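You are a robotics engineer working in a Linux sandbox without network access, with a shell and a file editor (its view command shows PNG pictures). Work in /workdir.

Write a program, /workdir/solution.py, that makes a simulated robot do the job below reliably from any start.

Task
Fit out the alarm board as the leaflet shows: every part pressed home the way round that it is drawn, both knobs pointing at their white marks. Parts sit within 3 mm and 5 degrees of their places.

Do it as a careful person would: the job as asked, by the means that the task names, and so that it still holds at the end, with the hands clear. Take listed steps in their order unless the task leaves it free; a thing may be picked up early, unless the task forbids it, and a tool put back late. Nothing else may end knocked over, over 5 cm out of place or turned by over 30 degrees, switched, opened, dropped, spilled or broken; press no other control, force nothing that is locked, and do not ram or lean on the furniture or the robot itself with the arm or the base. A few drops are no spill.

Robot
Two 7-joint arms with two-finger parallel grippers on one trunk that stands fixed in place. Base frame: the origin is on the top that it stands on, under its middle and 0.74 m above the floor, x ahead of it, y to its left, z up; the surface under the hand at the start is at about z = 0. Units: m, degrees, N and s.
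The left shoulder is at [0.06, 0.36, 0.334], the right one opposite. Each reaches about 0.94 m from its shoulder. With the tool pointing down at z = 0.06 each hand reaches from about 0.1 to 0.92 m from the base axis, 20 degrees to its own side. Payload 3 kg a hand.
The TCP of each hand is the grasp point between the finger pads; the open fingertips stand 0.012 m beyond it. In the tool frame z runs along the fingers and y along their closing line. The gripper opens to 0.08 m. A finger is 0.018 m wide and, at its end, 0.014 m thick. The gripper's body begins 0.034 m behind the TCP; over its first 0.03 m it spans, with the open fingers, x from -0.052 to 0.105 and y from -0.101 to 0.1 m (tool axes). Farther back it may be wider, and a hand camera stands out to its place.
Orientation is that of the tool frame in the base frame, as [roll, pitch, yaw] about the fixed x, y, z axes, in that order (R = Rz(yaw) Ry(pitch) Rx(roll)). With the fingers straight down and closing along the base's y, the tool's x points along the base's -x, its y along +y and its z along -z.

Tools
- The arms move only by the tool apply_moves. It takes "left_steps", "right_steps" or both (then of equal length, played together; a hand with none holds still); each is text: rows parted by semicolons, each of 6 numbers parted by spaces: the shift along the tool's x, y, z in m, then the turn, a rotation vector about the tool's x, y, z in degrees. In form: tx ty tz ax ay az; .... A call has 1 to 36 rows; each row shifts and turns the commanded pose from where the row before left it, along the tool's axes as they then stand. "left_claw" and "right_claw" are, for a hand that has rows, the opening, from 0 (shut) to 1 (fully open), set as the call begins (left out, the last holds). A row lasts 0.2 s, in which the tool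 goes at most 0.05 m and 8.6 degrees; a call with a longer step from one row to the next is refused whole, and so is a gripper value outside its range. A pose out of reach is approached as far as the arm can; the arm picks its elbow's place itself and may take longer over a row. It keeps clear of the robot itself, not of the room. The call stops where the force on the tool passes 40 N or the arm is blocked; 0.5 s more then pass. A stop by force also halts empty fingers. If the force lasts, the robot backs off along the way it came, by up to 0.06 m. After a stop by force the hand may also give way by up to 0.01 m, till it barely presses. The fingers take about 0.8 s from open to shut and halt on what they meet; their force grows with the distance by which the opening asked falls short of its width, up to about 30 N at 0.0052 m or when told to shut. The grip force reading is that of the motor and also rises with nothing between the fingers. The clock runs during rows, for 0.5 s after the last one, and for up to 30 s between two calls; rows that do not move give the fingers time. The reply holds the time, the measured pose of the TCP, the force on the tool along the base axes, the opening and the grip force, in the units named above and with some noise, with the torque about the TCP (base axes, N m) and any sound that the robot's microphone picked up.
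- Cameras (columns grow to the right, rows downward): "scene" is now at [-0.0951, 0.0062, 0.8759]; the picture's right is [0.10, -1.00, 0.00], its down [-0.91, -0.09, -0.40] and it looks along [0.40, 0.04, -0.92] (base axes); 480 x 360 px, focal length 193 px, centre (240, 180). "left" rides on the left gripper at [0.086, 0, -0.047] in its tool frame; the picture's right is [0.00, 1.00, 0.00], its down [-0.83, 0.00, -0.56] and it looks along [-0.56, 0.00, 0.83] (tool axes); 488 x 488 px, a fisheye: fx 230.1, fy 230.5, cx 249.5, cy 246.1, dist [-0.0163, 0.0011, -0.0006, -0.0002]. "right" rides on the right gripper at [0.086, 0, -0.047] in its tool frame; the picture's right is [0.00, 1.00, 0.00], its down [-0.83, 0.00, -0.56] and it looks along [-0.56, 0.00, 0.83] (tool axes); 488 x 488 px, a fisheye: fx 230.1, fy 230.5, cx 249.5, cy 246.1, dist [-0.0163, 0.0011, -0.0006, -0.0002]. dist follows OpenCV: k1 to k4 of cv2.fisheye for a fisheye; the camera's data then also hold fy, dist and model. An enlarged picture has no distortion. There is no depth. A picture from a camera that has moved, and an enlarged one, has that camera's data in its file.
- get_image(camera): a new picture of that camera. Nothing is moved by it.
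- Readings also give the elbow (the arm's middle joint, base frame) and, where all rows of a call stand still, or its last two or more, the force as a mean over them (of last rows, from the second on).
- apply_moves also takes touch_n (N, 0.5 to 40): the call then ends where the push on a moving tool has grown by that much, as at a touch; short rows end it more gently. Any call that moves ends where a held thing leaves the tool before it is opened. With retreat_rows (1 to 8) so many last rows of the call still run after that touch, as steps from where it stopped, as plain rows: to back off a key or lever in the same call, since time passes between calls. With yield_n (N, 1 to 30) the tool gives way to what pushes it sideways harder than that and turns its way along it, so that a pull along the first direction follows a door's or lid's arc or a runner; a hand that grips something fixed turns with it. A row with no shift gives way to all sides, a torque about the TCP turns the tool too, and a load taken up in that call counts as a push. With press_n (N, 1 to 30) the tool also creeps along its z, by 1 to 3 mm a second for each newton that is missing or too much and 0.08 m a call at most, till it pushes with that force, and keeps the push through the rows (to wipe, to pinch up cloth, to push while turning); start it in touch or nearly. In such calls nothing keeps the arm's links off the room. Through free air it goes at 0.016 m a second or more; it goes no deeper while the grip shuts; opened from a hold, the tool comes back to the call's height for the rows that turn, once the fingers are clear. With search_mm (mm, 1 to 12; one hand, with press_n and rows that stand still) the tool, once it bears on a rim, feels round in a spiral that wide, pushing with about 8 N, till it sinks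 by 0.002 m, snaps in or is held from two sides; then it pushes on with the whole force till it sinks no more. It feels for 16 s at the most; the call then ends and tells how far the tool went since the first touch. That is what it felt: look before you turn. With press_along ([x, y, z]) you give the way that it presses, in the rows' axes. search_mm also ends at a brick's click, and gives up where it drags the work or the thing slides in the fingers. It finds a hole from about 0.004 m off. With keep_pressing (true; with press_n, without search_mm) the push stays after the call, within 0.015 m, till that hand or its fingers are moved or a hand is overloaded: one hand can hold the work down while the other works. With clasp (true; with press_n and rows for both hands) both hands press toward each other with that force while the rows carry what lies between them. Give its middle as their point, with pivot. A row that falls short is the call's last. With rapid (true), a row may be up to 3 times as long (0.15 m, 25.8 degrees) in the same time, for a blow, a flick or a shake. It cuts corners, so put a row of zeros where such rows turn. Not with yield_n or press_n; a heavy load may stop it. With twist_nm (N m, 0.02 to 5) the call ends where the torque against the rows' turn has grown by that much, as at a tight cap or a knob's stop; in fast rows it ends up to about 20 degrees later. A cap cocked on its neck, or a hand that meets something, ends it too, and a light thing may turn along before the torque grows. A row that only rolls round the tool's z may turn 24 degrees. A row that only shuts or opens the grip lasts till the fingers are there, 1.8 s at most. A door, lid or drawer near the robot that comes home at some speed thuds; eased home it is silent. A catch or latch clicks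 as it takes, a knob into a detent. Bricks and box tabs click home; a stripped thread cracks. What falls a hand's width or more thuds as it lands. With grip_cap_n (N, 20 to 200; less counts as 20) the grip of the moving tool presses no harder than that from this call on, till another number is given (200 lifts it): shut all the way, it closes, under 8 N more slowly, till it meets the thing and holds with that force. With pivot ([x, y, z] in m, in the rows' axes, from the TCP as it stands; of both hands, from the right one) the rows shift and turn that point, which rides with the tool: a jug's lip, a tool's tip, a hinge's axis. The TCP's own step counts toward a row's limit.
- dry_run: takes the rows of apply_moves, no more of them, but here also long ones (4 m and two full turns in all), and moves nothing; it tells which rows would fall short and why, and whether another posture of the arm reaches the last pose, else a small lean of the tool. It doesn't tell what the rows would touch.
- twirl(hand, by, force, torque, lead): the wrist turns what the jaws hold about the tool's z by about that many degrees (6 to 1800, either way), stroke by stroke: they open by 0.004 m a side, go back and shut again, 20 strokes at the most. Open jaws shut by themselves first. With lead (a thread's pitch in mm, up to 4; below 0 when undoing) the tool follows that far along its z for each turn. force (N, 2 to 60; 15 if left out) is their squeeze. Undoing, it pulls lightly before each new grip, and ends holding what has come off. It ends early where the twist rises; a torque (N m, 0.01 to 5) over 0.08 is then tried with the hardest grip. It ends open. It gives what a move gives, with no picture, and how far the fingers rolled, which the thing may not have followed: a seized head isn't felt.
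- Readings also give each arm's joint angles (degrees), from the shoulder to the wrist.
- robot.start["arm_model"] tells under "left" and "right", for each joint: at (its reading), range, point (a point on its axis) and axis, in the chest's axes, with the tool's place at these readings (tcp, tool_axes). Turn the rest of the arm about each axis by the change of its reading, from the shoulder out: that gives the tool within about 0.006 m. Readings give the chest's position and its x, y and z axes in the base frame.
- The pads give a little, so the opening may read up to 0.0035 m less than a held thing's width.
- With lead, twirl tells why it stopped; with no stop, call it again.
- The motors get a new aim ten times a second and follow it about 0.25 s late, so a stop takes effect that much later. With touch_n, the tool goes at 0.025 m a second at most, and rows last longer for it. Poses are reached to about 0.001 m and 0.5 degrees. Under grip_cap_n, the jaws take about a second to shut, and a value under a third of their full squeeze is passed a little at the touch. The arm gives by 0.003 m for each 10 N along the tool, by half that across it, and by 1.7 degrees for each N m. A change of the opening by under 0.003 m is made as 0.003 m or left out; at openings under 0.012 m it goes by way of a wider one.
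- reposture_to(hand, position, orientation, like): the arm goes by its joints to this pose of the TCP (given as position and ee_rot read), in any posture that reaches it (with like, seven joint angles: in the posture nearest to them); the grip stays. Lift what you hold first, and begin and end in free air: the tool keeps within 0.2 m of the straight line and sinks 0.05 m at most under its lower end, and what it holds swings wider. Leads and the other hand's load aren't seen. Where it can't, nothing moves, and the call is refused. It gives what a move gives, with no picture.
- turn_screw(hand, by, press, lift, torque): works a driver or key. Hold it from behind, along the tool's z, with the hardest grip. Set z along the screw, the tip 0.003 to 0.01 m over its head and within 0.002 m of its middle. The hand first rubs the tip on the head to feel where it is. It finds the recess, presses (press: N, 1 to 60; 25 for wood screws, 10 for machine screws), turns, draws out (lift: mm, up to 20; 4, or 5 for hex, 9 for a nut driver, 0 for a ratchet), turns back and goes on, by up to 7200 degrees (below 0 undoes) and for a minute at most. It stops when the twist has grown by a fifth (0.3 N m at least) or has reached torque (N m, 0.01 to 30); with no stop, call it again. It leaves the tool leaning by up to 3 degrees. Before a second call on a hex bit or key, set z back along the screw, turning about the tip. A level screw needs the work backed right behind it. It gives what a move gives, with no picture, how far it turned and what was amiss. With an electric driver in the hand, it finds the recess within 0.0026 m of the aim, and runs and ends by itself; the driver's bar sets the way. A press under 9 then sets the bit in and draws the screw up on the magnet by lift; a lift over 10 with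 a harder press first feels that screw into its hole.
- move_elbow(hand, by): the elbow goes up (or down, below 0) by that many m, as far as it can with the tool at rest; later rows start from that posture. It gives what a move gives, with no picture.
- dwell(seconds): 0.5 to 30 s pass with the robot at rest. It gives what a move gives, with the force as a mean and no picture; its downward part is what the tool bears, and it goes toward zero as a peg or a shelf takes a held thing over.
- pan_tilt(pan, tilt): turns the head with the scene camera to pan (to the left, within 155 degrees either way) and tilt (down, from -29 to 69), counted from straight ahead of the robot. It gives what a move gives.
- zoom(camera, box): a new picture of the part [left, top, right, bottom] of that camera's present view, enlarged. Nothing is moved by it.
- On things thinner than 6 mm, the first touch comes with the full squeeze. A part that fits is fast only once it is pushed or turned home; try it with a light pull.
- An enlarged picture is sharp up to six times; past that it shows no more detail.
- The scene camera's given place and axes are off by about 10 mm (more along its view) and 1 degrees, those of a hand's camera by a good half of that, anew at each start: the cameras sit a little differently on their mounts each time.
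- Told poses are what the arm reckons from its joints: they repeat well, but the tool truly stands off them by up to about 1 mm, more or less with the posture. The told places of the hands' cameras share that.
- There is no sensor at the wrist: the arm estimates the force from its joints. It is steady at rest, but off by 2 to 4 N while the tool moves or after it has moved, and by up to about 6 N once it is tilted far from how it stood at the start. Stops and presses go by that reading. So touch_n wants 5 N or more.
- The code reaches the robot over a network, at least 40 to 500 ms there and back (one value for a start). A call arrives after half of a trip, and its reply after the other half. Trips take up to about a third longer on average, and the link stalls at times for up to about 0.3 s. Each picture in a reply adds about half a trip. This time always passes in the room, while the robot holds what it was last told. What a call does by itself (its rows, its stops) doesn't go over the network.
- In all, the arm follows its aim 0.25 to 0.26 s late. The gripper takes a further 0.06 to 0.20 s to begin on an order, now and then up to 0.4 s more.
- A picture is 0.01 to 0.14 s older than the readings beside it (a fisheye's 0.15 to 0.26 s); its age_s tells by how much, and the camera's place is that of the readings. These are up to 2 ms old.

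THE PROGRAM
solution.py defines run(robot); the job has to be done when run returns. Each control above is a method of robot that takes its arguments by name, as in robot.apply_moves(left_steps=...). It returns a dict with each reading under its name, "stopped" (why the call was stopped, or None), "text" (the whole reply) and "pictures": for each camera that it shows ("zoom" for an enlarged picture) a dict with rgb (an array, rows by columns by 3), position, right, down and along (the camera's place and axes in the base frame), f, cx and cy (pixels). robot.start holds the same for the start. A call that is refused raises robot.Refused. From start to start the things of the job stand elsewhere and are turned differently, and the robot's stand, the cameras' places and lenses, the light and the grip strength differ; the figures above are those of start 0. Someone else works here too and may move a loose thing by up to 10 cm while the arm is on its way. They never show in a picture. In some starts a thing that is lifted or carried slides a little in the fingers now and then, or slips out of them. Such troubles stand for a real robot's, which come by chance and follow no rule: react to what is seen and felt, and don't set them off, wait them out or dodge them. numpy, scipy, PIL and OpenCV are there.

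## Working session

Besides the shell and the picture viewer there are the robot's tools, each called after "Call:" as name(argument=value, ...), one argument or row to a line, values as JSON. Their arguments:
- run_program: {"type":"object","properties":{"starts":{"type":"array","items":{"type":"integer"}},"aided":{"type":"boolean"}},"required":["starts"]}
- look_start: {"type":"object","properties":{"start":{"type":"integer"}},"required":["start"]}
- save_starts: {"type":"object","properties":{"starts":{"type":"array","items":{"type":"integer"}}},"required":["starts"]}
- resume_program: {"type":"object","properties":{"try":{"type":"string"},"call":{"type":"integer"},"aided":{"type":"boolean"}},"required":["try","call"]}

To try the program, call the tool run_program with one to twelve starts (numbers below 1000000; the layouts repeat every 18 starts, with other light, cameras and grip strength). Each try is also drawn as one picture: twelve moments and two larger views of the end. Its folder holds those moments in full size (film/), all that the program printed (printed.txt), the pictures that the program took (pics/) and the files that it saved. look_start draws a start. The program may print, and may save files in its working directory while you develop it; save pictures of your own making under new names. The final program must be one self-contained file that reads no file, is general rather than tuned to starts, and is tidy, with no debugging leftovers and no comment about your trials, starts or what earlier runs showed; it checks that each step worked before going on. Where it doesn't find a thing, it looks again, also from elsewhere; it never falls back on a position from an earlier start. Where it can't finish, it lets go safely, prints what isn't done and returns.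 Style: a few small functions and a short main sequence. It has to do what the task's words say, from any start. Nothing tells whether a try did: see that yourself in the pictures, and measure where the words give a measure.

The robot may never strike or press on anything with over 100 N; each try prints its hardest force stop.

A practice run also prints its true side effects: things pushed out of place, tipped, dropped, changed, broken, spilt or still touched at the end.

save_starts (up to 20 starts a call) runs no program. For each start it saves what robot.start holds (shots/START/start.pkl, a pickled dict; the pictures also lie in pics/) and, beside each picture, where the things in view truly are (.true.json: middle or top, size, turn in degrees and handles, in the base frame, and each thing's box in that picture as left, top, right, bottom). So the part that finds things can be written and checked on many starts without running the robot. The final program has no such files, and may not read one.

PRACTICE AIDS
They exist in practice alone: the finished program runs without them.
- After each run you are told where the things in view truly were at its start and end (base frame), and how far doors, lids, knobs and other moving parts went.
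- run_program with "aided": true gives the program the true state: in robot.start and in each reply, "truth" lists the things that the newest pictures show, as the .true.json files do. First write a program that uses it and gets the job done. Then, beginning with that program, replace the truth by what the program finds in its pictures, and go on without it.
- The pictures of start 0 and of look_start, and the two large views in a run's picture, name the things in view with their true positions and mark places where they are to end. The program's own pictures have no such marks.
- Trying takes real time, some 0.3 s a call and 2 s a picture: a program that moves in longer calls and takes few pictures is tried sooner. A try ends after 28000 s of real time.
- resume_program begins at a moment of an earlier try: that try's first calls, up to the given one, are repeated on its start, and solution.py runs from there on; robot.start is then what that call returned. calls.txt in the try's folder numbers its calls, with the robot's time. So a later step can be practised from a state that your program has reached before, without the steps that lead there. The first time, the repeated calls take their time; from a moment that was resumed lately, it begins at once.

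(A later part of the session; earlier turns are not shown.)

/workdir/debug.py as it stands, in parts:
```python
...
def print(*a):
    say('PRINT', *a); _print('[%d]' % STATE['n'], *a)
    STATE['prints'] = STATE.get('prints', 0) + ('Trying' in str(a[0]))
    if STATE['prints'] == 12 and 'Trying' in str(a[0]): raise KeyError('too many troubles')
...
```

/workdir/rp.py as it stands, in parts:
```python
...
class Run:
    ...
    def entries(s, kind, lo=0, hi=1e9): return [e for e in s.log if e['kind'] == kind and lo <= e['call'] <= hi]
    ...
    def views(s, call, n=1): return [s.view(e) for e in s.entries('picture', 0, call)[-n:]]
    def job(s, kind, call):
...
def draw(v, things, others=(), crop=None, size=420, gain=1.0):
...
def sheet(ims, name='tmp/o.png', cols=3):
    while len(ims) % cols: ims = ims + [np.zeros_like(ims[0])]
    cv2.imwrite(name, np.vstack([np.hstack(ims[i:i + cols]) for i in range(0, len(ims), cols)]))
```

```bash
cd /workdir && cat src/models.py src/view.py src/shape.py; cat debug.py rp.py tr.sh build.sh
```

```text
from shape import *
# ---------------------------------------------------------------- the things of the job, in mm

def plug(length, width):
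    return hull(box("black", length - 1.6, width - 1.6, 0, 0), box("black", length, width, 0.8, 7))


def plate(colour, length, width, low=7.0, high=8.6):
    return hull(box(colour, length - 1.6, width, low, high), box(colour, length, width - 1.6, low, high))


def key_top(colour):
    return [hull(box(colour, 16, 16, 0, 11), box(colour, 14, 14, 12, 12)), box(colour, 6, 6, -0.05, 0)]


PLUGS = {"memory chip": (33, 11), "controller": (38, 13), "relay": (16, 11), "siren": (12, 12), "display": (44, 14),
         "smoke sensor": (24, 12), "motion sensor": (20, 9), "terminal block": (9, 16)}
BODIES = {
    "memory chip": [box("black", 37, 14, 7, 12, bevel=0.3), lathe("pale", [(2.7, 12), (2.7, 12.05)], -14, sides=12)],
    "controller": [plate("blue", 44.8, 18.8), *(box("black", 38, 2, 8.6, 16.2, 2, y) for y in (-8.3, 8.3)),
                   box("pale", 9.2, 9, 8.6, 13.15, -17.8, bevel=0.5), box("pale", 3.4, 5.9, 8.6, 10.7, 11, bevel=0.3),
                   lathe("black", [(5.35, 8.6), (5.35, 9.3)], sides=4)],
    "relay": [box("blue", 22, 17, 7, 24, bevel=0.4)],
    "siren": [lathe("black", [(11.5, 7), (11.5, 22), (10.5, 23)])],
    "display": [plate("board", 80, 36), box("black", 70.8, 24.9, 8.6, 16.6, bevel=0.3), box("lime", 64, 15.1, 16.6, 16.7),
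                box("pale", 40, 2.5, 8.6, 9.4, -18, 15.55)],
    "smoke sensor": [plate("blue", 33, 22), lathe("rust", [(10, 8.6), (10, 13.6)], -5),
                     lathe("pale", [(9.45, 13.6), (9.45, 17.5), (7.4, 23.6)], -5), box("blue", 7, 7, 8.6, 13.6, 11.4, 3, 0.3)],
    "motion sensor": [plate("board", 33, 25), box("beige", 23, 23, 8.6, 13.6, -4, bevel=0.3),
                      lathe("beige", [(10.5, 13.6), (10.5, 18.6), (9.7, 22), (7.4, 25), (4, 27), (0.2, 27.7)], -4, sides=20),
                      *(box("orange", 6, 6, 8.6, 13.6, 12, y, 0.3) for y in (-5, 5))],
    "terminal block": [box("green", 16, 22, 7, 24, bevel=0.5), *(box("black", 0.1, 4.4, 12.1, 17.6, 8, y) for y in (-7, 0, 7)),
                       *(lathe("pale", [(2.5, 24), (2.5, 24.1)], 0, y, 10) for y in (-7, 0, 7))],
    "knob": [lathe("black", [(10, 0), (10, 14.8), (9.1, 16)]), box("pale", 2.1, 8.6, 16, 16.1, 0, 4.6),
             box("pale", 2, 0.4, 3, 14, 0, 10)],
    "red key": key_top("red"), "yellow key": key_top("yellow"), "green key": key_top("green")}
SHAPES = {name: Shape(solids + ([plug(*PLUGS[name])] if name in PLUGS else [])) for name, solids in BODIES.items()}

# The places on the board in the leaflet's order: the part, and x, y, z of its foot. All parts face as the board does.
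PLACES = [("memory chip", -12, -2, 15), ("controller", -68, -2, 15), ("relay", 33, -2, 15), ("siren", 74, -2, 15),
          ("display", -52, 44, 15), ("smoke sensor", 74, 46, 15), ("motion sensor", 24, 46, 15),
          ("terminal block", 86, -46, 15), ("knob", -78, -46, 21.5), ("knob", -40, -46, 21.5),
          ("red key", -6, -46, 19.5), ("yellow key", 24, -46, 19.5), ("green key", 54, -46, 19.5)]


def mount(name, x, y, low):
    """What a board or tray has for taking a part."""
    if name in PLUGS:
        return walls("black", PLUGS[name][0] + 5.4, PLUGS[name][1] + 5.4, low, low + 8, x, y)
    if name == "knob":
        return [box("pale", 12.4, 12.4, low, 21.5, x, y, 0.3), lathe("pale", [(3, 21.5), (3, 30.3)], x, y, 12),
                box("pale", 2, 6, low, low + 0.1, x, y + 14.5)]
    return [box(name.split()[0], 20.3, 20.3, low, low + 0.1, x, y), box("black", 13.1, 13.1, low, 19, x, y, 0.3),
            box("pale", 5.8, 5.8, 19, 24.3, x, y, 0.2)]


def tray(colour, holders):
    return Shape([box(colour, 220, 280, 0, 5), *walls(colour, 220, 280, 5, 11.6, thick=3.8, chamfer=0),
                  *(solid for name, x, y in holders for solid in mount(name, x, y, 5))], 2 * MM)


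def leaning(colour, width, height, x, y, thick=1.0):
    """A patch of the leaflet, which leans back from its lower edge."""
    return colour, apply(turn("x", 63), box(colour, width, height, -thick / 2, thick / 2, x, y)[1])


BOARD = Shape([box("pale", 212, 152, 0, 12.4, bevel=1.2), box("board", 202, 142, 12.4, 14),
               lathe("pale", [(2.5, 14), (2.5, 14.1)], -35, -2, 12),
               *(solid for name, x, y, _ in PLACES for solid in mount(name, x, y, 14))], 2 * MM, rounded=1)
TRAYS = [tray("beige", [("controller", 52, 0), ("display", 30, 70), ("memory chip", -30, 0), ("relay", -62, 70)]),
         tray("grey", [("smoke sensor", 25, 70), ("motion sensor", -55, 70), ("terminal block", 25, 0), ("siren", -55, 0)])]
LEAFLET = Shape([*(leaning("pale", 420, 12, 0, y) for y in range(6, 300, 12)), leaning("board", 78, 48, -151, 216, 2),
                 leaning("board", 100, 62, -23, 50, 2), leaning("board", 94, 68, 128, 49, 2)], 20 * MM)
# The room that the robot keeps around its two columns and its mast.
TRUNK = Shape([*(lathe("pale", [(98, 0), (98, 400)], 60, y, 36) for y in (-360, 360)),
               box("black", 130, 110, 0, 360), box("black", 200, 110, 0, 900, -140)], 50 * MM)
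FINGER = Shape([box("black", 18, 9.5, -5.3, 10.5, 0, 4.25),
                hull(box("pale", 18, 4, 11, 11, 0, 11), box("pale", 19, 6, -6, -6, 0, 12)),
                hull(box("pale", 19, 6, -6, -6, 0, 12), box("pale", 22, 19, -34, -20, 0, 17.5))])

# How many ways round a part looks and fits the same.
SYMMETRY = {"relay": 2, "siren": 4, "red key": 4, "yellow key": 4, "green key": 4}

# Where parts can be gripped: the closing directions (0 is across y), the width, x and z of the middle of the gripped
# faces, half of their height, and how far the fingers may stand along them from the middle.
ALONG, ACROSS, ROUND = (90, 270), (0, 180), range(0, 360, 15)
KEY_GRIPS = [(ALONG + ACROSS, 16, 0, 6, 5, 5)]
GRIPS = {
    "memory chip": [(ACROSS, 14, 0, 9.5, 2.5, 10), (ALONG, 37, 0, 9.5, 2, 0)],
    "controller": [(ACROSS, 18.8, 0, 11.5, 4.5, 10), (ALONG, 44.8, 0, 7.8, 0.5, 0)],
    "relay": [(ACROSS, 17, 0, 16, 8, 4), (ALONG, 22, 0, 16, 8, 4)],
    "siren": [(ROUND, 23, 0, 15, 7, 3)],
    "display": [(ACROSS, 36, 0, 7.8, 0.8, 24), (ACROSS, 24.9, 0, 13, 3.6, 20), (ALONG, 70.8, 0, 13, 2, 0)],
    "smoke sensor": [(ACROSS, 22, 0, 7.8, 0.8, 6), (ALONG, 33, 0, 7.8, 0.8, 0), (ROUND, 20, -5, 13, 1.5, 0)],
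    "motion sensor": [(ACROSS, 25, 0, 7.8, 0.8, 6), (ALONG, 33, 0, 7.8, 0.8, 0), (ROUND, 21, -4, 17.5, 1.5, 0)],
    "terminal block": [(ACROSS, 22, 0, 16, 8, 4), (ALONG, 16, 0, 16, 8, 4)],
    "knob": [(ROUND, 20, 0, 8, 7, 3)], "red key": KEY_GRIPS, "yellow key": KEY_GRIPS, "green key": KEY_GRIPS}
from shape import *
# ---------------------------------------------------------------- pictures

TABLE_TINT = np.array([0.86, 0.98, 1.04])


def soft(x):
    return 0.5 + 0.5 * np.tanh(x)


def broad(mask, radius):
    """What of a mask lies in or next to a disc of that radius which fits into it."""
    def depth(area):
        return cv2.distanceTransform(area.astype(np.uint8), cv2.DIST_L2, 5)
    return mask & (depth(depth(mask) < radius) < 1.45 * radius)


def camera_pose(picture):
    axes = Rotation.from_matrix(np.array([picture[name] for name in ("right", "down", "along")]).T)
    return frame(axes.as_matrix(), picture["position"])


class View:
    """A picture without distortion, with the place of its camera and how much each pixel resembles each colour."""

    def __init__(self, picture, depth, tool=np.eye(4), fingers=()):
        self.told = self.pose = camera_pose(picture)
        self.f, self.middle = picture["f"], np.array([picture["cx"], picture["cy"]]) - 0.5
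        self.raw = cv2.GaussianBlur(picture["rgb"].astype(np.float32), (0, 0), 0.8)
        self.size = np.array(self.raw.shape[1::-1])
        self.scale, self.tool, self.fingers = self.f / depth, tool, list(fingers)

    def correct(self, correction):
        """Puts the camera where it truly sits on its mount."""
        self.pose = self.tool @ correction @ inverse(self.tool) @ self.told
        return self

    def colour_at(self, points):
        """The usual colour of those of the points that show."""
        pixels = self.pixels(points)
        colours = self.sample(pixels[None, self.shows(pixels)], self.raw)[0] + 1
        return np.median(colours / colours.mean(1, keepdims=True), 0)

    def balance(self, table_colour):
        """Takes out the colour cast, given how the table looks to this camera, and rates the colours."""
        self.image = self.raw * (TABLE_TINT * table_colour.mean() / table_colour).astype(np.float32)
        light = self.image.max(2)
        red, green, blue = np.moveaxis(self.image, 2, 0) / (light + 10)
        warm, lush = red - blue, 1.155 * (green - (red + blue) / 2)
        vivid, hue = soft((np.hypot(warm / 0.33, lush / 0.2) - 1) / 0.25), np.degrees(np.arctan2(lush, warm))
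        window = np.ones((int(0.045 * self.scale) | 1,) * 2, np.uint8)
        around = cv2.morphologyEx(cv2.GaussianBlur(light, (0, 0), 1.5 * MM * self.scale), cv2.MORPH_CLOSE, window)
        dark, darkest = (soft((limit - light / (around + 1)) / (0.2 * limit)) for limit in (0.58, 0.3))
        warmth = np.log((red / TABLE_TINT[0] + 0.02) / (blue / TABLE_TINT[2] + 0.02))
        pale = (1 - vivid) * (1 - dark)
        tints = [pale * soft((warmth - low) / 0.02) * soft((high - warmth) / 0.02) for low, high in TINTS.values()]
        cloth = broad(cv2.blur(vivid * (np.abs(hue) < 35), (3, 3)) > 0.4, 0.017 * self.scale)
        hues = [vivid * ~cloth * np.exp(-0.5 * (((hue - mean + 180) % 360 - 180) / spread) ** 2) for mean, spread in HUES.values()]
        self.maps = np.array([np.maximum((1 - vivid) * dark, darkest), pale, *tints, *hues, cloth], np.float32)
        self.levels = {}
        return self

    def discount(self, shape, pose, left=0.0, wholly=True):
        """Fades the colours that a known thing accounts for: all that lie on it, or just its own strong ones."""
        for (_, points), colour in zip(shape.solids, shape.colours):
            seen = apply(inverse(self.pose) @ pose, points)
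            if seen[:, 2].min() > 5 * MM and (wholly or COLOURS[colour] not in ("pale", *TINTS)):
                corners = cv2.convexHull(self.project(seen).clip(-1e4, 1e4).round().astype(np.int32))
                mask = cv2.fillConvexPoly(np.zeros(self.size[::-1], np.uint8), corners, 1)
                where = np.nonzero(cv2.polylines(mask, [corners], True, 1, 3))
                rows = (slice(None) if wholly else colour, *where)
                self.maps[rows] = np.minimum(self.maps[rows], left)
        self.levels = {}

    def project(self, points):
        return points[..., :2] / np.maximum(points[..., 2:], MM) * self.f + self.middle

    def pixels(self, points):
        return self.project(apply(inverse(self.pose), points))

    def rays(self, pixels):
        return np.c_[(pixels - self.middle) / self.f, np.ones(len(pixels))]

    def shows(self, pixels, margin=0):
        return ((pixels > margin) & (pixels < self.size - 1 - margin)).all(-1)

    def sample(self, pixels, image):
        return cv2.remap(image, pixels.astype(np.float32), None, cv2.INTER_LINEAR, borderMode=cv2.BORDER_REPLICATE)

    def resembles(self, pixels, colours, blur=0.0):
        """How much pixels resemble colours, in the picture blurred by about that many metres."""
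        level = 2 ** int(np.log2(max(1, blur * self.scale)))
        if level not in self.levels:
            self.levels[level] = self.maps if level == 1 else np.array([cv2.GaussianBlur(cv2.resize(
                layer, None, fx=1 / level, fy=1 / level, interpolation=cv2.INTER_AREA), (0, 0), 0.8) for layer in self.maps])
        maps = self.levels[level]
        column, row = np.moveaxis(((pixels + 0.5) / level).clip(0, np.array(maps.shape[:0:-1]) - 1).astype(int), -1, 0)
        return maps[colours, row, column]
from geo import *
# ---------------------------------------------------------------- shapes

# The hue of each vivid colour and its spread, in degrees, and the span of warmth of each pale tint.
HUES = {"red": (-28, 14), "rust": (-17, 14), "orange": (0, 12), "yellow": (16, 11), "lime": (40, 14),
        "green": (92, 18), "board": (108, 18), "blue": (190, 22)}
TINTS = {"table": (-0.07, 0.06), "grey": (0.06, 0.18), "beige": (0.18, 0.45)}
COLOURS = ["black", "pale", *TINTS, *HUES, "cloth"]


def box(colour, length, width, low, high, x=0.0, y=0.0, bevel=0.0):
    """A box with bevelled edges, in mm."""
    half = np.array([length, width, high - low]) / 2
    corners = [np.array(signs) * (half - bevel * (1 - np.eye(3)[k]))
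               for signs in itertools.product((-1, 1), repeat=3) for k in range(3 if bevel else 1)]
    return colour, (np.array(corners) + [x, y, (low + high) / 2]) * MM


def hull(*solids):
    return solids[0][0], np.concatenate([points for _, points in solids])


def lathe(colour, profile, x=0.0, y=0.0, sides=24):
    """A round body from (radius, height) pairs, in mm."""
    around = np.arange(sides) * 2 * np.pi / sides
    return colour, np.array([[x + r * np.cos(a), y + r * np.sin(a), z] for r, z in profile for a in around]) * MM


def walls(colour, length, width, low, high, x=0.0, y=0.0, thick=2.5, chamfer=0.7):
    """Four walls around an opening that is chamfered at the top, in mm."""
    section = [(0, low), (thick, low), (thick, high - chamfer), (thick - chamfer, high), (0, high)]
    corners = [(1, 1), (-1, 1), (-1, -1), (1, -1)]
    return [(colour, np.array([[x + a * (length / 2 - inset), y + b * (width / 2 - inset), z]
                               for a, b in (corners[k], corners[k - 1]) for inset, z in section]) * MM) for k in range(4)]


class Shape:
    """A rigid thing made of coloured convex solids, the first few of which may have no clear edges."""

    def __init__(self, solids, step=0.8 * MM, rounded=0):
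        self.solids, self.patterns = solids, {}
        self.colours = np.array([COLOURS.index(colour) for colour, _ in solids])
        self.corners = np.concatenate([points for _, points in solids])
        self.centre = (self.corners.min(0) + self.corners.max(0)) / 2
        self.radius = np.linalg.norm(self.corners - self.centre, axis=1).max()
        self.planes, self.bounds, edges = [], [], []
        for number, (_, points) in enumerate(solids):
            faces = ConvexHull(points)
            self.planes.append(np.unique(faces.equations.round(7), axis=0))
            self.bounds.append((points.mean(0), np.linalg.norm(points - points.mean(0), axis=1).max()))
            for i, k in itertools.product(range(faces.nsimplex), range(3)):
                normals = faces.equations[[i, faces.neighbors[i, k]], :3]
                if number >= rounded and i < faces.neighbors[i, k] and normals[0] @ normals[1] < 0.9999:
                    a, b = points[np.delete(faces.simplices[i], k)]
                    count = max(1, int(np.linalg.norm(b - a) / step))
                    edges += [[a + (b - a) * (j + 0.5) / count, (b - a) / count, *normals] for j in range(count)]
        self.edges = np.array(edges)

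    def cast(self, origin, rays):
        """How far along each ray the shape is met, and the colour there (-1 for a miss)."""
        depth, colour = np.full(len(rays), np.inf), np.full(len(rays), -1)
        directions = unit(rays)
        for planes, (middle, radius), own in zip(self.planes, self.bounds, self.colours):
            offset = middle - origin
            near = np.flatnonzero(offset @ offset - (directions @ offset) ** 2 < radius ** 2)
            if len(near):
                slope = planes[:, :3] @ rays[near].T + 1e-12
                reach = -(planes[:, :3] @ origin + planes[:, 3])[:, None] / slope
                enter = np.where(slope < 0, reach, 0).max(0)
                hit = (enter < np.where(slope > 0, reach, np.inf).min(0)) & (enter < depth[near])
                depth[near[hit]], colour[near[hit]] = enter[hit], own
        return depth, colour

    def pattern(self, direction):
        """Points, colours and weights that tell the shape from a direction: for each colour, in it and around it."""
        if direction not in self.patterns:
            toward, step = unit(np.array(direction, float)), max(0.6 * MM, self.radius / 60)
            span = np.arange(-self.radius - 8 * step, self.radius + 8 * step, step)
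            sideways = unit(np.cross(toward, [0.37, 0.84, 0.4]))
            rays = (span[:, None, None] * sideways + span[:, None] * np.cross(toward, sideways) - toward).reshape(-1, 3)
            depth, seen = self.cast(self.centre + toward, rays)
            points = self.centre + toward + rays * np.where(seen < 0, 1, depth)[:, None]
            chosen, total = [(points[:6], [0] * 6, [0] * 6)], 1e-6
            for colour in np.unique(seen[seen >= 0]):
                inside = seen == colour
                away = ndimage.distance_transform_edt(~inside.reshape(len(span), -1)).ravel()
                around = [mask for mask in (~inside & (seen >= 0) & (away < 5.5), (seen < 0) & (away < 9) & (COLOURS[colour] != "pale"))
                          if mask.sum() > 0.1 * inside.sum()]
                if inside.sum() > 5 and around:
                    weight = inside.sum() ** 0.6 * (0.5 if COLOURS[colour] == "pale" else 1)
                    total += weight
                    for sign, mask in ((1, inside), *((-1 / len(around), mask) for mask in around)):
                        count = int(96 * abs(sign))
                        index = np.flatnonzero(mask)[(np.arange(count) * 0.618034 % 1 * mask.sum()).astype(int)]
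                        chosen.append((points[index], np.full(count, colour), np.full(count, sign * weight / count)))
            points, colours, weights = map(np.concatenate, zip(*chosen))
            self.patterns[direction] = points.astype(np.float32), colours, weights / total
        return self.patterns[direction]
# ---- development only
import re, pickle, time, traceback
np.set_printoptions(precision=1, suppress=True, linewidth=200)
LOG = []; TRUTH = {}; STATE = {'robot': None, 'n': 0, 'job': None}; LINES = []
def say(*a):
    r = STATE.get('last') or {}
    LINES.append(re.sub(r'np\.[a-z0-9]+\(([^)]*)\)', r'\1', '[%d] ' % STATE['n'] + ' '.join(str(x) for x in a)).replace('array(', '').replace('\'', '').replace('  ', ' ')); open('trace.txt', 'w').write('\n'.join(LINES) + '\n')
_print = print
def print(*a):
    say('PRINT', *a); _print('[%d]' % STATE['n'], *a)
    STATE['prints'] = STATE.get('prints', 0) + ('Trying' in str(a[0]))
    if STATE['prints'] == 12 and 'Trying' in str(a[0]): raise KeyError('too many troubles')
def fmt(T): return '%s%s' % (T[:3, 3] * 1e3, np.degrees(rotvec(T)))
class Spy:
    def __init__(s, robot): s.r = robot; s.start = robot.start; s.Refused = robot.Refused
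    def __getattr__(s, name):
        def call(**k):
            STATE['n'] += 1
            try: r = getattr(s.r, name)(**k)
            except s.Refused as e: say('  REFUSED', name, str(e)[:200], k.get('position')); raise
            if 'clock' in r: STATE['last'] = r
            if r.get('stopped') or r.get('heard') or 'press_n' in k or 'touch_n' in k or 'short' in r['text'][:300]:
                h = 'left' if 'left_steps' in k or k.get('hand') == 'left' else 'right'
                say('  ', name, {a: b for a, b in k.items() if a in ('press_n', 'touch_n', 'search_mm')}, 'z %.1f' % (r[h + '_position'][2] * 1e3), 'F', r[h + '_contact_force'], r.get('heard') or '', str(r.get('stopped') or '')[:130])
            t = r.get('truth'); t = t.get('things', []) if isinstance(t, dict) else t or []
            for x in t: TRUTH[x['name']] = x
            if name == 'zoom': STATE['pic'] = dict(r['pictures']['zoom'], truth=t, call=STATE['n'])
            return r
        return call
def snapshot(job):
    return dict(fixtures=[job.world.fixtures.get(s) for s in (LEAFLET, BOARD, *TRAYS)], parts=[(p.pose, p.plugged) for p in job.world.parts],
                arms=[(a.correction, a.table_colour, a.joints, a.pose, a.width, a.part and job.world.parts.index(a.part), a.held) for a in job.arms],
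                active=job.active and job.arms.index(job.active))
def wrap(name, after=None):
    f = globals()[name]
    def g(*a, **k):
        t = time.process_time(); n0 = len(LOG)
        if STATE['job'] and name in ('settle', 'check_hold', 'choose_grasp', 'choose_seat', 'choose_rest', 'is_home', 'find_parts'):
            LOG.append(dict(kind=name, call=STATE['n'], part=next((STATE['job'].world.parts.index(x) for x in a if isinstance(x, Part)), None), state=snapshot(STATE['job'])))
        try: r = f(*a, **k)
        except Trouble as e: say(name, 'TROUBLE', e); raise
        if after: say(name, after(r, *a), '%.0fs' % (time.process_time() - t))
        return r
    globals()[name] = g
_pic = Arm.picture
def _picture(s, point, radius):
    before = s.pose.copy(); v = _pic(s, point, radius); p = STATE['pic']
    LOG.append(dict(kind='picture', side=s.side, png=cv2.imencode('.png', p['rgb'])[1], pic={k: x for k, x in p.items() if k != 'rgb'}, depth=v.f / v.scale, tool=v.tool, width=s.width, correction=s.correction, colour=s.table_colour, point=point, radius=radius, before=before, call=STATE['n']))
    return v
Arm.picture = _picture
_hp = Head.picture
def _head(s, points, zoom):
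    v = _hp(s, points, zoom)
    LOG.append(dict(kind='scene', jpg=cv2.imencode('.jpg', v.raw.astype(np.uint8)[..., ::-1], [cv2.IMWRITE_JPEG_QUALITY, 97, cv2.IMWRITE_JPEG_SAMPLING_FACTOR, cv2.IMWRITE_JPEG_SAMPLING_FACTOR_444])[1], f=v.f, middle=v.middle, pose=v.pose, colour=s.table_colour, zoom=zoom, call=STATE['n']))
    return v
Head.picture = _head
_fit = fit; SHARES = []
def fit(*a, **k):
    r = _fit(*a, **k); SHARES.append(int(r[1] * 100)); return r
def shares(n=12):
    out = SHARES[-n:]; SHARES.clear(); return out
_arrive = Arm.arrive
def _arr(s, target, **k):
    try: _arrive(s, target, **k)
    finally:
        e = inverse(target) @ s.pose
        if np.linalg.norm(e[:3, 3]) > 0.0005 or angle(e) > 0.5: say('   arrive off', fmt(e), np.degrees(s.joints).round())
Arm.arrive = _arr
wrap('sight_board', lambda r, v, g: (shares(), r is not None and fmt(inverse(g) @ r)))
wrap('calibrate_hand', lambda r, job, arm: (arm.side, fmt(arm.correction), fmt(job.world.fixtures[BOARD])))
wrap('overview', lambda r, job: (shares(), [fmt(job.world.fixtures[s]) for s in (LEAFLET, BOARD, *TRAYS)], 'walls', np.argmax(job.world.ground[:, 1100] > 1) - 300, np.argmin(job.world.ground[500] > 1) - 1100))
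wrap('find_parts', lambda r, w, v, parts: (shares(0)[:0], ' '.join('%s%s' % (p.name[:3], 'None' if p.pose is None else (p.middle * 1e3).round().astype(int)) for p in parts)))
wrap('refit', lambda r, w, s, v, b: ('board' if s is BOARD else 'tray', shares(), r is not None and fmt(r)))
wrap('settle', lambda r, w, p, v: (p.name, r, shares(), p.middle * 1e3, 'up', p.pose[2, :3].round(2).tolist(), 'yaw %.1f' % np.degrees(np.arctan2(p.pose[1, 0], p.pose[0, 0]))))
wrap('choose_drag', lambda r, job, p: r and (r[0].side, np.degrees(r[1]).round(), r[2][:3, 3] * 1e3, 'slant %.0f' % slant(r[2]), r[3][:3, 3] * 1e3))
wrap('choose_grasp', lambda r, job, p: r and (r[0].side, 'q', np.degrees(r[1]).round(), 'tip', (r[2] @ [0, 0, .012, 1])[:3] * 1e3, 'in-part %.0f' % slant(r[2]), 'world %.0f' % slant(p.pose @ r[2]), 'w %.1f' % (r[3] * 1e3)))
wrap('take_hold', lambda r, job, p, *a: (shares(), 'width %.1f' % (r.width * 1e3)))
wrap('check_hold', lambda r, job, arm, *a: (r, shares(), fmt(arm.held @ inverse(LOG[-2]['state']['arms'][job.arms.index(arm)][6])), 'w %.1f' % (arm.width * 1e3)))
wrap('choose_seat', lambda r, job, arm: r and (np.degrees(r[0]).round(), r[1]))
_lu = line_up
def line_up(*a):
    STATE['home'] = _lu(*a); return STATE['home']
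_press = Arm.press
def _pr(s, f, **k):
    r = _press(s, f, **k)
    if STATE.get('home') is not None: say('   pressed', r, s.part.name, 'tool-home', fmt(inverse(STATE['home']) @ s.pose), 'F', np.array(STATE['last'][s.side + '_contact_force']) @ s.pose[:3, :3], 'w %.1f' % (s.width * 1e3))
    return r
Arm.press = _pr
wrap('choose_rest', lambda r, job, arm: (np.degrees(r[0]).round(), r[1][:3, 3] * 1e3, 'slant %.0f' % slant(r[1]), 'up %.0f' % slant(r[1] @ arm.held @ DOWN)))
wrap('is_home', lambda r, w, p, v: (p.name, r, shares(), np.array(w.misfit(p)) * [1e3, 1e3, 1, 1]))
_advance = advance
def advance(job, part):
    STATE['home'] = None; say('=====', part.name); return _advance(job, part)
_init = Job.__init__
def _job(s, robot): STATE['job'] = s; _init(s, robot)
Job.__init__ = _job
_run = run
def run(robot):
    t = time.time()
    try: _run(Spy(robot))
    except Exception: say(traceback.format_exc()); _print(traceback.format_exc()[-500:])
    finally:
        job = STATE['job']
            b = TRUTH['alarm board']; B = shift(*b['centre'][:2]) @ turn('z', b['yaw'])
            say('truth', [(n[:8], (apply(inverse(B), x['centre']) * 1e3).round().astype(int).tolist(), (x.get('yaw', 0) - b['yaw'] + 180) % 360 - 180) for n, x in TRUTH.items() if 'key' in n or 'siren' in n or 'relay' in n])
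        pickle.dump(dict(log=LOG, truth=TRUTH, start={k: v for k, v in robot.start.items() if k != 'truth'}, ground=cv2.imencode('.png', (job.world.ground * 1000).astype(np.uint16))[1]), open('log.pkl', 'wb'))
        _print('calls', STATE['n'], 'clock', STATE['last'].get('clock'), 'real %.0f' % (time.time() - t), 'cpu %.0f' % time.process_time())
"""replay helpers on a run's log.pkl"""
import pickle, glob, sys, numpy as np, cv2
sys.path.insert(0, 'src')
from job import *
np.set_printoptions(precision=2, suppress=True, linewidth=200)
def fmt(T): return '%s%s' % (T[:3, 3] * 1e3, np.degrees(rotvec(T)))
class Run:
    def __init__(s, name):
        s.dir = sorted(glob.glob('runs/%s*' % name))[0]; d = pickle.load(open(s.dir + '/log.pkl', 'rb')); s.__dict__.update(d)
        s.ground = cv2.imdecode(d['ground'], -1).astype(np.float32) / 1000
    def entries(s, kind, lo=0, hi=1e9): return [e for e in s.log if e['kind'] == kind and lo <= e['call'] <= hi]
    def view(s, e):
        if e['kind'] == 'scene':
            T = e['pose']; v = View(dict(rgb=cv2.imdecode(e['jpg'], 1)[..., ::-1], position=T[:3, 3], right=T[:3, 0], down=T[:3, 1], along=T[:3, 2], f=e['f'], cx=e['middle'][0] + .5, cy=e['middle'][1] + .5), .95)
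            v.raw = cv2.imdecode(e['jpg'], 1)[..., ::-1].astype(np.float32); return v.balance(e['colour'])
        fingers = [(FINGER, e['tool'] @ turn('z', w) @ shift(0, e['width'] / 2)) for w in (0, 180)]
        v = View(dict(e['pic'], rgb=cv2.imdecode(e['png'], 1)), e['depth'], e['tool'], fingers).correct(e['correction'])
        return v.balance(e['colour']) if e['colour'] is not None else v
    def views(s, call, n=1): return [s.view(e) for e in s.entries('picture', 0, call)[-n:]]
    def job(s, kind, call):
        e = s.entries(kind, call)[0]; st = e['state']
        class R: start = s.start; Refused = Exception
        j = Job.__new__(Job); j.robot = R; j.world = World(); j.arms = [Arm(R, x) for x in ('left', 'right')]; j.setbacks = []
        j.active = None if st['active'] is None else j.arms[st['active']]; j.world.ground = s.ground
        for sh, T in zip((LEAFLET, BOARD, *TRAYS), st['fixtures']): j.world.fixtures[sh] = T
        for p, (T, pl) in zip(j.world.parts, st['parts']): p.pose = T; p.plugged = pl if isinstance(pl, np.ndarray) else None
        for a, row in zip(j.arms, st['arms']):
            a.correction, a.table_colour, a.joints, a.pose, a.width, k, a.held = row; a.part = None if k is None else j.world.parts[k]
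        return j, (None if e['part'] is None else j.world.parts[e['part']])
def draw(v, things, others=(), crop=None, size=420, gain=1.0):
    im = (v.raw * gain).clip(0, 255).astype(np.uint8)[..., ::-1].copy()
    if crop is not None:
        c = v.pixels(crop[0]); r = crop[1] * v.scale; k = size / (2 * r)
    else: c = v.size / 2; k = size / v.size.max()
    M = np.array([[k, 0, size / 2 - k * c[0]], [0, k, size / 2 - k * c[1]]]); im = cv2.warpAffine(im, M, (size, size), flags=cv2.INTER_CUBIC)
    for sh, T in things:
        _, px, _, col, _ = outline(sh, T, v, others)
        for p, cc in zip(px @ M[:, :2].T + M[:, 2], col): cv2.circle(im, tuple(int(x * 16) for x in p), 14, (255, 0, 255) if cc[0] != cc[1] else (255, 255, 0), -1, cv2.LINE_AA, 4)
    return im
def sheet(ims, name='tmp/o.png', cols=3):
    while len(ims) % cols: ims = ims + [np.zeros_like(ims[0])]
    cv2.imwrite(name, np.vstack([np.hstack(ims[i:i + cols]) for i in range(0, len(ims), cols)]))
#!/bin/bash
# tr.sh run from to : compact trace
awk -F'[][]' -v a=${2:-0} -v b=${3:-99999} '$2>=a && $2<=b' runs/$1*/trace.txt | grep -v -E "overview|refit \(tray|sight_board|choose_seat \(|touch_n: 9" | cut -c1-${4:-170}
#!/bin/bash
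# ./build.sh [debug.py]
cd /workdir && python3 cat.py src/{geo,shape,models,view,fit,search,kinem,world,arm,look,plan,job}.py "$@" && python3 -c "import solution" && wc -l solution.py
```

```bash
cd /workdir && ./tr.sh 021_start8 100 215 200; echo ......; ./tr.sh 021_start8 540 680 200; cat psim.py
```

```text
[100] refit (board, [87], [ 357.1 -154.8  0.1][ -0.1  0. -99.8]) 0s
[103] check_hold (True, [89, 63, 43, 88], [-0.2 -0.1 0.2][-0.1 -0.1 0.1], w 12.8) 0s
[105] refit (board, [85], [ 357.3 -154.9  0.2][ -0.1  0. -99.8]) 0s
[107]  apply_moves {touch_n: 6} z 42.0 F [-1.8, -1.4, 2.8] stopped in row 9 (left hand): the force on the tool changed by as much as was asked; the commanded pose now lies on the rows line
[108]  apply_moves {press_n: 25} z 35.2 F [-2.1, 1.3, 25.4] snap 
[109]  pressed True memory chip tool-home [ 0.4 -1.  1.1][-0.2 -0.4 0.2] F [ -4.5  0.2 -12.8] w 12.8
[113] refit (board, [89], [ 357.1 -154.7  0.1][ -0.1  0. -99.8]) 0s
[113] is_home (memory chip, np.True_, [90], [ 0. , -0.7, 0.6, -0.1])) 0s
[113] ===== controller
[122] settle (controller, np.True_, [38, 22, 23, 62, 62, 38, 38, 23, 21, 45, 19, 39], [383.7,  0.5, 13.3]), up, [-0.01, -0.01, 1.0], yaw 177.6) 5s
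[122] choose_grasp (left, q, [ 39.,  18.,  8., 140.,  -8.,  23., -128.]), tip, [0. , 0. , 9.5]), in-part 0, world 1, w 18.8) 1s
[129] take_hold ([82], width 17.8) 0s
[132] check_hold (True, [78, 53, 78, 78], [-0.2 0.3 -0.3][-0.6 -0.2 -0.9], w 17.8) 0s
[136] check_hold (True, [76, 76, 76, 76], [-0. -0.1 -0.1][-0.1 -0.1 0.1], w 17.8) 0s
[138] refit (board, [89], [ 357. -155.   0.2][ -0.1  0. -99.8]) 0s
[141] check_hold (True, [68, 68, 68, 68], [0.2 0. 0. ][ 0.  0.2 -0. ], w 17.8) 0s
[143] refit (board, [82], [ 357. -154.7  0.1][ -0.1  0. -99.8]) 0s
[145]  apply_moves {touch_n: 6} z 42.7 F [0.7, -1.5, 2.5] stopped in row 8 (left hand): the force on the tool changed by as much as was asked; the commanded pose now lies on the rows line
[146]  apply_moves {press_n: 25} z 42.1 F [-1.5, 2.0, 25.3] 
[147]  pressed False controller tool-home [ 0.2 -0.2 -5.6][-0.1 -0.2 -0. ] F [ 0.3  1. -11.4] w 17.8
[148]  apply_moves {press_n: 25, search_mm: 3} z 36.3 F [-1.8, -1.2, 2.8] snap stopped in row 10 (left hand): it sank and bears again, or is held from two sides; the commanded pose is now the measured
[148]  pressed True controller tool-home [ 5.1 -4.8 -0.1][-0.5 0.5 -1.5] F [-1.4 -1.6 -2.8] w 17.8
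[152] refit (board, [81], [ 354.5 -149.3  0.1][ -0.1  0. -98.9]) 0s
[152] is_home (controller, np.True_, [73], [ 0.1, -0.2, 0.8, -0. ])) 0s
[152] ===== relay
[166] settle (relay, np.False_, [76, 51, 33, 76, 76, 76, 52, 31, 51, 76, 51, 39], [305.8, 157.9, 18.2]), up, [-0.09, 0.08, 0.99], yaw -99.8) 3s
[166] PRINT Trying again: the relay is not where it was
[180] refit (board, [77], [ 355. -149.1  -0.1][ -0.  -0. -99.1]) 0s
[180] find_parts ([], rel[423 738  8] sir[ 348 -398  16] dis[424 69 13] smo[ 425 -454  18] mot[ 389 -359  20] ter[ 356 -455  17] kno[282 46 15] kno[228 163 14] red[ 263 -510  11] yel[ 239 -463  12] gr
[180] ===== relay
[191] settle (relay, np.False_, [25, 28, 13, 29, 28, 32, 21, 18, 24, 23, 24, 15], [423.4, 737.5,  7.7]), up, [-0.16, -0.78, 0.6], yaw 138.3) 3s
[191] PRINT Trying again: the relay is not where it was
[205] refit (board, [77], [ 355. -149.1  -0.1][ -0.  -0. -99.1]) 0s
[205] find_parts ([], rel[307 158 16] sir[ 348 -398  17] dis[424 69 12] smo[ 425 -454  18] mot[ 389 -359  20] ter[ 356 -455  17] kno[281 46 16] kno[228 163 14] red[ 263 -510  11] yel[ 239 -463  12] gr
[205] ===== relay
......
[546] settle (knob, np.True_, [64, 69, 69, 91, 91, 65, 69, 69, 68, 66, 65, 84], [227.4, 162.7, 13.1]), up, [-0.01, 0.0, 1.0], yaw 114.2) 3s
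[546] choose_grasp (right, q, [ 54., 26., 17., 126., -16., 30., -76.]), tip, [-0. , -0. , 8.5]), in-part 0, world 0, w 20.0) 3s
[554] take_hold ([92], width 19.2) 0s
[557] check_hold (True, [95, 95, 95, 94], [ 0.5 0.3 -1.1][ 0.1 -0.  0.5], w 19.2) 0s
[562] check_hold (True, [93, 92, 92, 92], [ 0.2 -0.2 -0.2][0.4 0.2 0.1], w 19.2) 0s
[564] refit (board, [91], [ 353.2 -149.8  0.4][ -0.1 -0.3 -99.4]) 0s
[567] check_hold (True, [89, 90, 89, 89], [ 0.2 0.1 -0. ][0.3 0.1 0.5], w 19.2) 0s
[569] refit (board, [87], [ 353.4 -149.5  0.2][ -0.2 -0.1 -99.5]) 0s
[571]  apply_moves {touch_n: 6} z 50.1 F [0.0, 0.2, 1.5] stopped in row 5 (right hand): the force on the tool changed by as much as was asked; the commanded pose now lies on the rows lin
[572]  apply_moves {press_n: 25} z 41.1 F [-2.9, 1.6, 25.4] snap 
[573]  pressed True knob tool-home [ 0.9 -1.8 -0.4][-0.7 0.2 -0. ] F [ 3.2 1.8 -6.3] w 19.0
[577] refit (board, [90], [ 353.4 -150.3  0.2][ -0.1 -0.2 -99.3]) 0s
[577] is_home (knob, np.True_, [89], [ 0.2, 0. , 0.5, -0.9])) 0s
[577] ===== red key
[588] settle (red key, np.True_, [97, 97, 97, 97, 97, 97, 97, 97, 97, 97, 97, 97], [ 264.6, -510.7,  10.7]), up, [-0.0, -0.0, 1.0], yaw 103.6) 2s
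[588] settle (yellow key, np.True_, [89, 89, 89, 89, 89, 89, 60, 38, 89, 89, 89, 90], [ 240.5, -463.5,  10.7]), up, [-0.01, 0.01, 1.0], yaw -65.4) 2s
[588] choose_grasp (right, q, [-31., -3., -10., 170., 22., 32., 16.]), tip, [0., 0., 6.]), in-part 20, world 20, w 16.0) 2s
[597] take_hold ([96], width 15.4) 1s
[600] check_hold (True, [94, 94, 93, 93], [ 0.4 0.1 -0.1][0.2 0.3 0.4], w 15.4) 0s
[601]  reposture_to {} z 80.0 F [-0.5, -0.2, 3.2] stopped (right hand): the held thing left the tool; the commanded pose is now the measured one
[601] PRINT Trying again: the right arm was stopped on its way
[614] refit (board, [86], [ 353.6 -150.2  -0.1][ 0.  -0.1 -99.3]) 0s
[614] find_parts ([], red[ 377 -623  7] yel[ 240 -464  11] greNone) 4s
[614] ===== red key
[626] settle (red key, np.False_, [41, 35, 45, 49, 40, 42, 44, 41, 49, 49, 49, 49], [ 376.7, -623.2,  7.1]), up, [-0.03, -0.04, 1.0], yaw 116.6) 2s
[626] PRINT Trying again: the red key is not where it was
[639] refit (board, [86], [ 353.6 -150.2  -0. ][ -0.  -0.1 -99.3]) 0s
[639] find_parts ([], red[ 377 -623  7] yel[ 240 -464  10] greNone) 4s
[639] ===== red key
[650] settle (red key, np.False_, [42, 42, 42, 44, 43, 41, 42, 42, 49, 49, 49, 48], [ 376.8, -623.3,  6.9]), up, [-0.03, -0.04, 1.0], yaw 116.5) 2s
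[650] PRINT Trying again: the red key is not where it was
[663] refit (board, [86], [ 353.6 -150.2  -0.1][ -0.  -0.1 -99.3]) 0s
[663] find_parts ([], redNone yel[ 239 -463  13] greNone) 4s
[663] ===== red key
[668] find_parts ([], redNone gre[ 224 -553  5]) 1s
[673] find_parts ([], redNone) 0s
[677] find_parts ([], redNone) 0s
"""ideal-execution planning simulator: python3 psim.py seeds..."""
import sys, pickle, time; sys.path.insert(0, 'src')
from job import *
np.set_printoptions(precision=0, suppress=True, linewidth=200)
S = pickle.load(open('tmp/scenes.pkl', 'rb')); START = pickle.load(open('shots/0/start.pkl', 'rb'))
NAMES = {'memory chip': 'memory', 'controller': 'controller', 'relay': 'relay', 'siren': 'siren', 'display': 'display', 'smoke sensor': 'smoke', 'motion sensor': 'motion', 'terminal block': 'terminal', 'knob': 'knob', 'red key': 'red', 'yellow key': 'yellow key', 'green key': 'green key'}
class R: start = START; Refused = KeyError
def swing(a, q): a.joints = q; a.pose = a.kinematics.forward(q[None])[0][0]; a.count += 1
def slide(a, T):
    o = a.kinematics.postures(T)
    if not len(o): raise Trouble('no ik in slide')
    swing(a, o[((o - a.joints) ** 2).sum(1).argmin()])
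Arm.swing = swing; Arm.count = 0
def make(run, rng, scatter=0):
    pic, X, col, g, F, T = S[run]; j = Job.__new__(Job); j.robot = R; w = j.world = World(); j.setbacks = []; j.active = None
    j.arms = [Arm(R, s) for s in ('left', 'right')]
    for a in j.arms: o = a.kinematics.postures(a.parking); swing(a, o[a.kinematics.strain(o).argmin()])
    w.ground = g.astype(np.float32) / 1000; w.fixtures.update(zip((LEAFLET, BOARD, *TRAYS), F)); used = set()
    dy = next((t['centre'][1] for n, t in T.items() if 'dust' in n), -0.72); wall = int((dy - .128 + 1.1) * 1000); w.ground[:1020, wall:1100] = 0; w.ground[:, :wall] = 2
    w.ground[510:735, wall + 60:wall + 195] = .03
    for p in w.parts:
        n = next((n for n in T if NAMES[p.name] in n and n not in used), None); used.add(n)
        if n is None: p.pose = shift(.16, 0, 0); continue
        t = T[n]; A = turn('z', t['yaw'])
        if t['tilt'] > 45:
            h = t['foot_top_z'][1] - t['foot_top_z'][0]
            c = [A @ upended(u) for u in SIDES[SIDES[:, 2] == 0]]; c = sorted(c, key=lambda A: abs(np.ptp(apply(A, p.shape.corners)[:, 2]) - h) + rng.random() * 1e-4); A = turn('z', 90 * rng.integers(4)) @ c[0]
        p.pose = shift(*t['centre'][:2], t['foot_top_z'][0]) @ resting(p.shape, A)
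    for p in rng.permutation(w.parts)[:scatter]:
        ter = w.terrain(without=p); A = turn('z', rng.uniform(0, 360)) @ frame(p.pose[:3, :3])
        for _ in range(200):
            a = rng.uniform(0, 7); c = p.middle + rng.uniform(.03, .1) * np.array([np.cos(a), np.sin(a), 0]); P = shift(*c[:2]) @ resting(p.shape, A)
            pts = apply(P, p.shape.edges[:, 0]); h = ter.height(pts, 2)
            if np.ptp(h) < MM and h[0] < .006: p.pose = shift(0, 0, h[0]) @ P; break
    return j
def fall(p, T, tool):
    z = apply(T, p.shape.corners)[:, 2].min(); mid = apply(T, p.shape.centre); A = frame(T[:3, :3]); h = lambda A: -apply(A, p.shape.corners - p.shape.centre)[:, 2].min()
    for _ in range(200): A = min([A] + [twist(np.r_[0, 0, 0, s * .01 * tool[:3, 1]]) @ A for s in (-1, 1)], key=h)
    return shift(*mid[:2], z) @ resting(p.shape, A)
def play(j, log):
    w = j.world
    for p in w.parts:
        j.setbacks = []; steps = ''
        for k in range(8):
            try:
                g = choose_grasp(j, p); d = (not g or j.visits(p.middle, .03) > 3) and choose_drag(j, p)
                if d:
                    arm, q, tool, way = d; j.use(arm); arm.width = 0; j.setbacks.append((arm, tool)); arm.travel(q, w.terrain()); slide(arm, raised(way @ tool, LIFT)); w.put(p, way @ p.pose); steps += 'D'; continue
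                if not g: raise Trouble('no grasp, no drag')
                arm, q, grip, span = g
                j.use(arm); arm.width = span + 2 * GAP
                with j.aiming(arm, p.pose @ grip): arm.travel(q, w.terrain()); slide(arm, p.pose @ grip); Q.append(arm.joints)
                arm.part, arm.held, arm.width, p.pose = p, inverse(grip), span - .0007, None
                slide(arm, shift(0, 0, LIFT) @ arm.pose); way = choose_seat(j, arm)
                if way: arm.travel(way[0], w.terrain()); tool = w.seats(p)[way[1]] @ grip
                else: q, tool = choose_rest(j, arm); arm.travel(q, w.terrain()); j.setbacks.append((arm, tool))
                slide(arm, tool); Q.append(arm.joints); w.put(p, tool @ arm.held if way else fall(p, tool @ arm.held, tool)); arm.part = None; slide(arm, raised(tool, LIFT))
                if way: break
                steps += 'R'
            except Trouble as e:
                steps += '[%s %s]' % (p.pose is not None and (p.middle * 1e3, 'up%.0f' % slant(p.pose @ DOWN)), e)
                for a in j.arms: a.part = None
                if p.pose is None or 'no grasp' in str(e): w.put(p, w.seats(p)[0]); break
        else: steps += ' LOOP'; w.put(p, w.seats(p)[0])
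        if steps: log.append('%s:%s' % (p.name[:3], steps))
Q = []
if __name__ == '__main__':
    scatter = int(sys.argv[1])
    for seed in map(int, sys.argv[2:]):
        for run in S:
            rng = np.random.default_rng([seed, int(run[9:])]); j = make(run, rng, scatter); log = []; t = time.time(); play(j, log)
            print(seed, run[4:], '%.0fs' % (time.time() - t), '; '.join(log).replace('array', ''), flush=True)
    print(np.degrees(np.percentile(Q, [0, 2, 98, 100], axis=0)))
```

```bash
cd /workdir && ls runs/021_start8 runs/021_start8/film
```

```text
runs/021_start8:
calls.txt
film
film.png
log.pkl
printed.txt
solution.py
trace.txt

runs/021_start8/film:
00_0s.png
01_42s.png
02_87s.png
03_194s.png
04_312s.png
05_499s.png
06_722s.png
07_896s.png
08_1102s.png
09_1429s.png
10_1760s.png
11_2081s.png
```

```bash
cd /workdir && python3 - <<'E'
from rp import *
R=Run('021_start8')
ims=[]
for call in (166,626,650):
    j,p=R.job('settle',call); vs=R.views(call,2)
    t=[t for t in R.entries('picture',0,call)[-1]['pic']['truth'] if p.name.split()[0] in t['name']]
    print(call,p.name,p.middle*1e3,[(x['name'],x['centre'],x.get('yaw'),x.get('tilt'),x.get('foot_top_z')) for x in t])
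    for v in vs: ims.append(draw(v,[(p.shape,p.pose)],crop=(p.middle,0.04)))
sheet(ims,cols=2)
E
```

```text
166 relay [305.77 157.88  18.19] [('blue relay', [0.31, 0.157, 0.014], -101.0, 90, [0.005, 0.022])]
626 red key [ 376.7  -623.21    7.07] [('red key top', [0.375, -0.622, 0.008], -162.0, 90, [0.0, 0.016])]
650 red key [ 376.79 -623.29    6.87] [('red key top', [0.375, -0.622, 0.008], -162.0, 90, [0.0, 0.016])]
```

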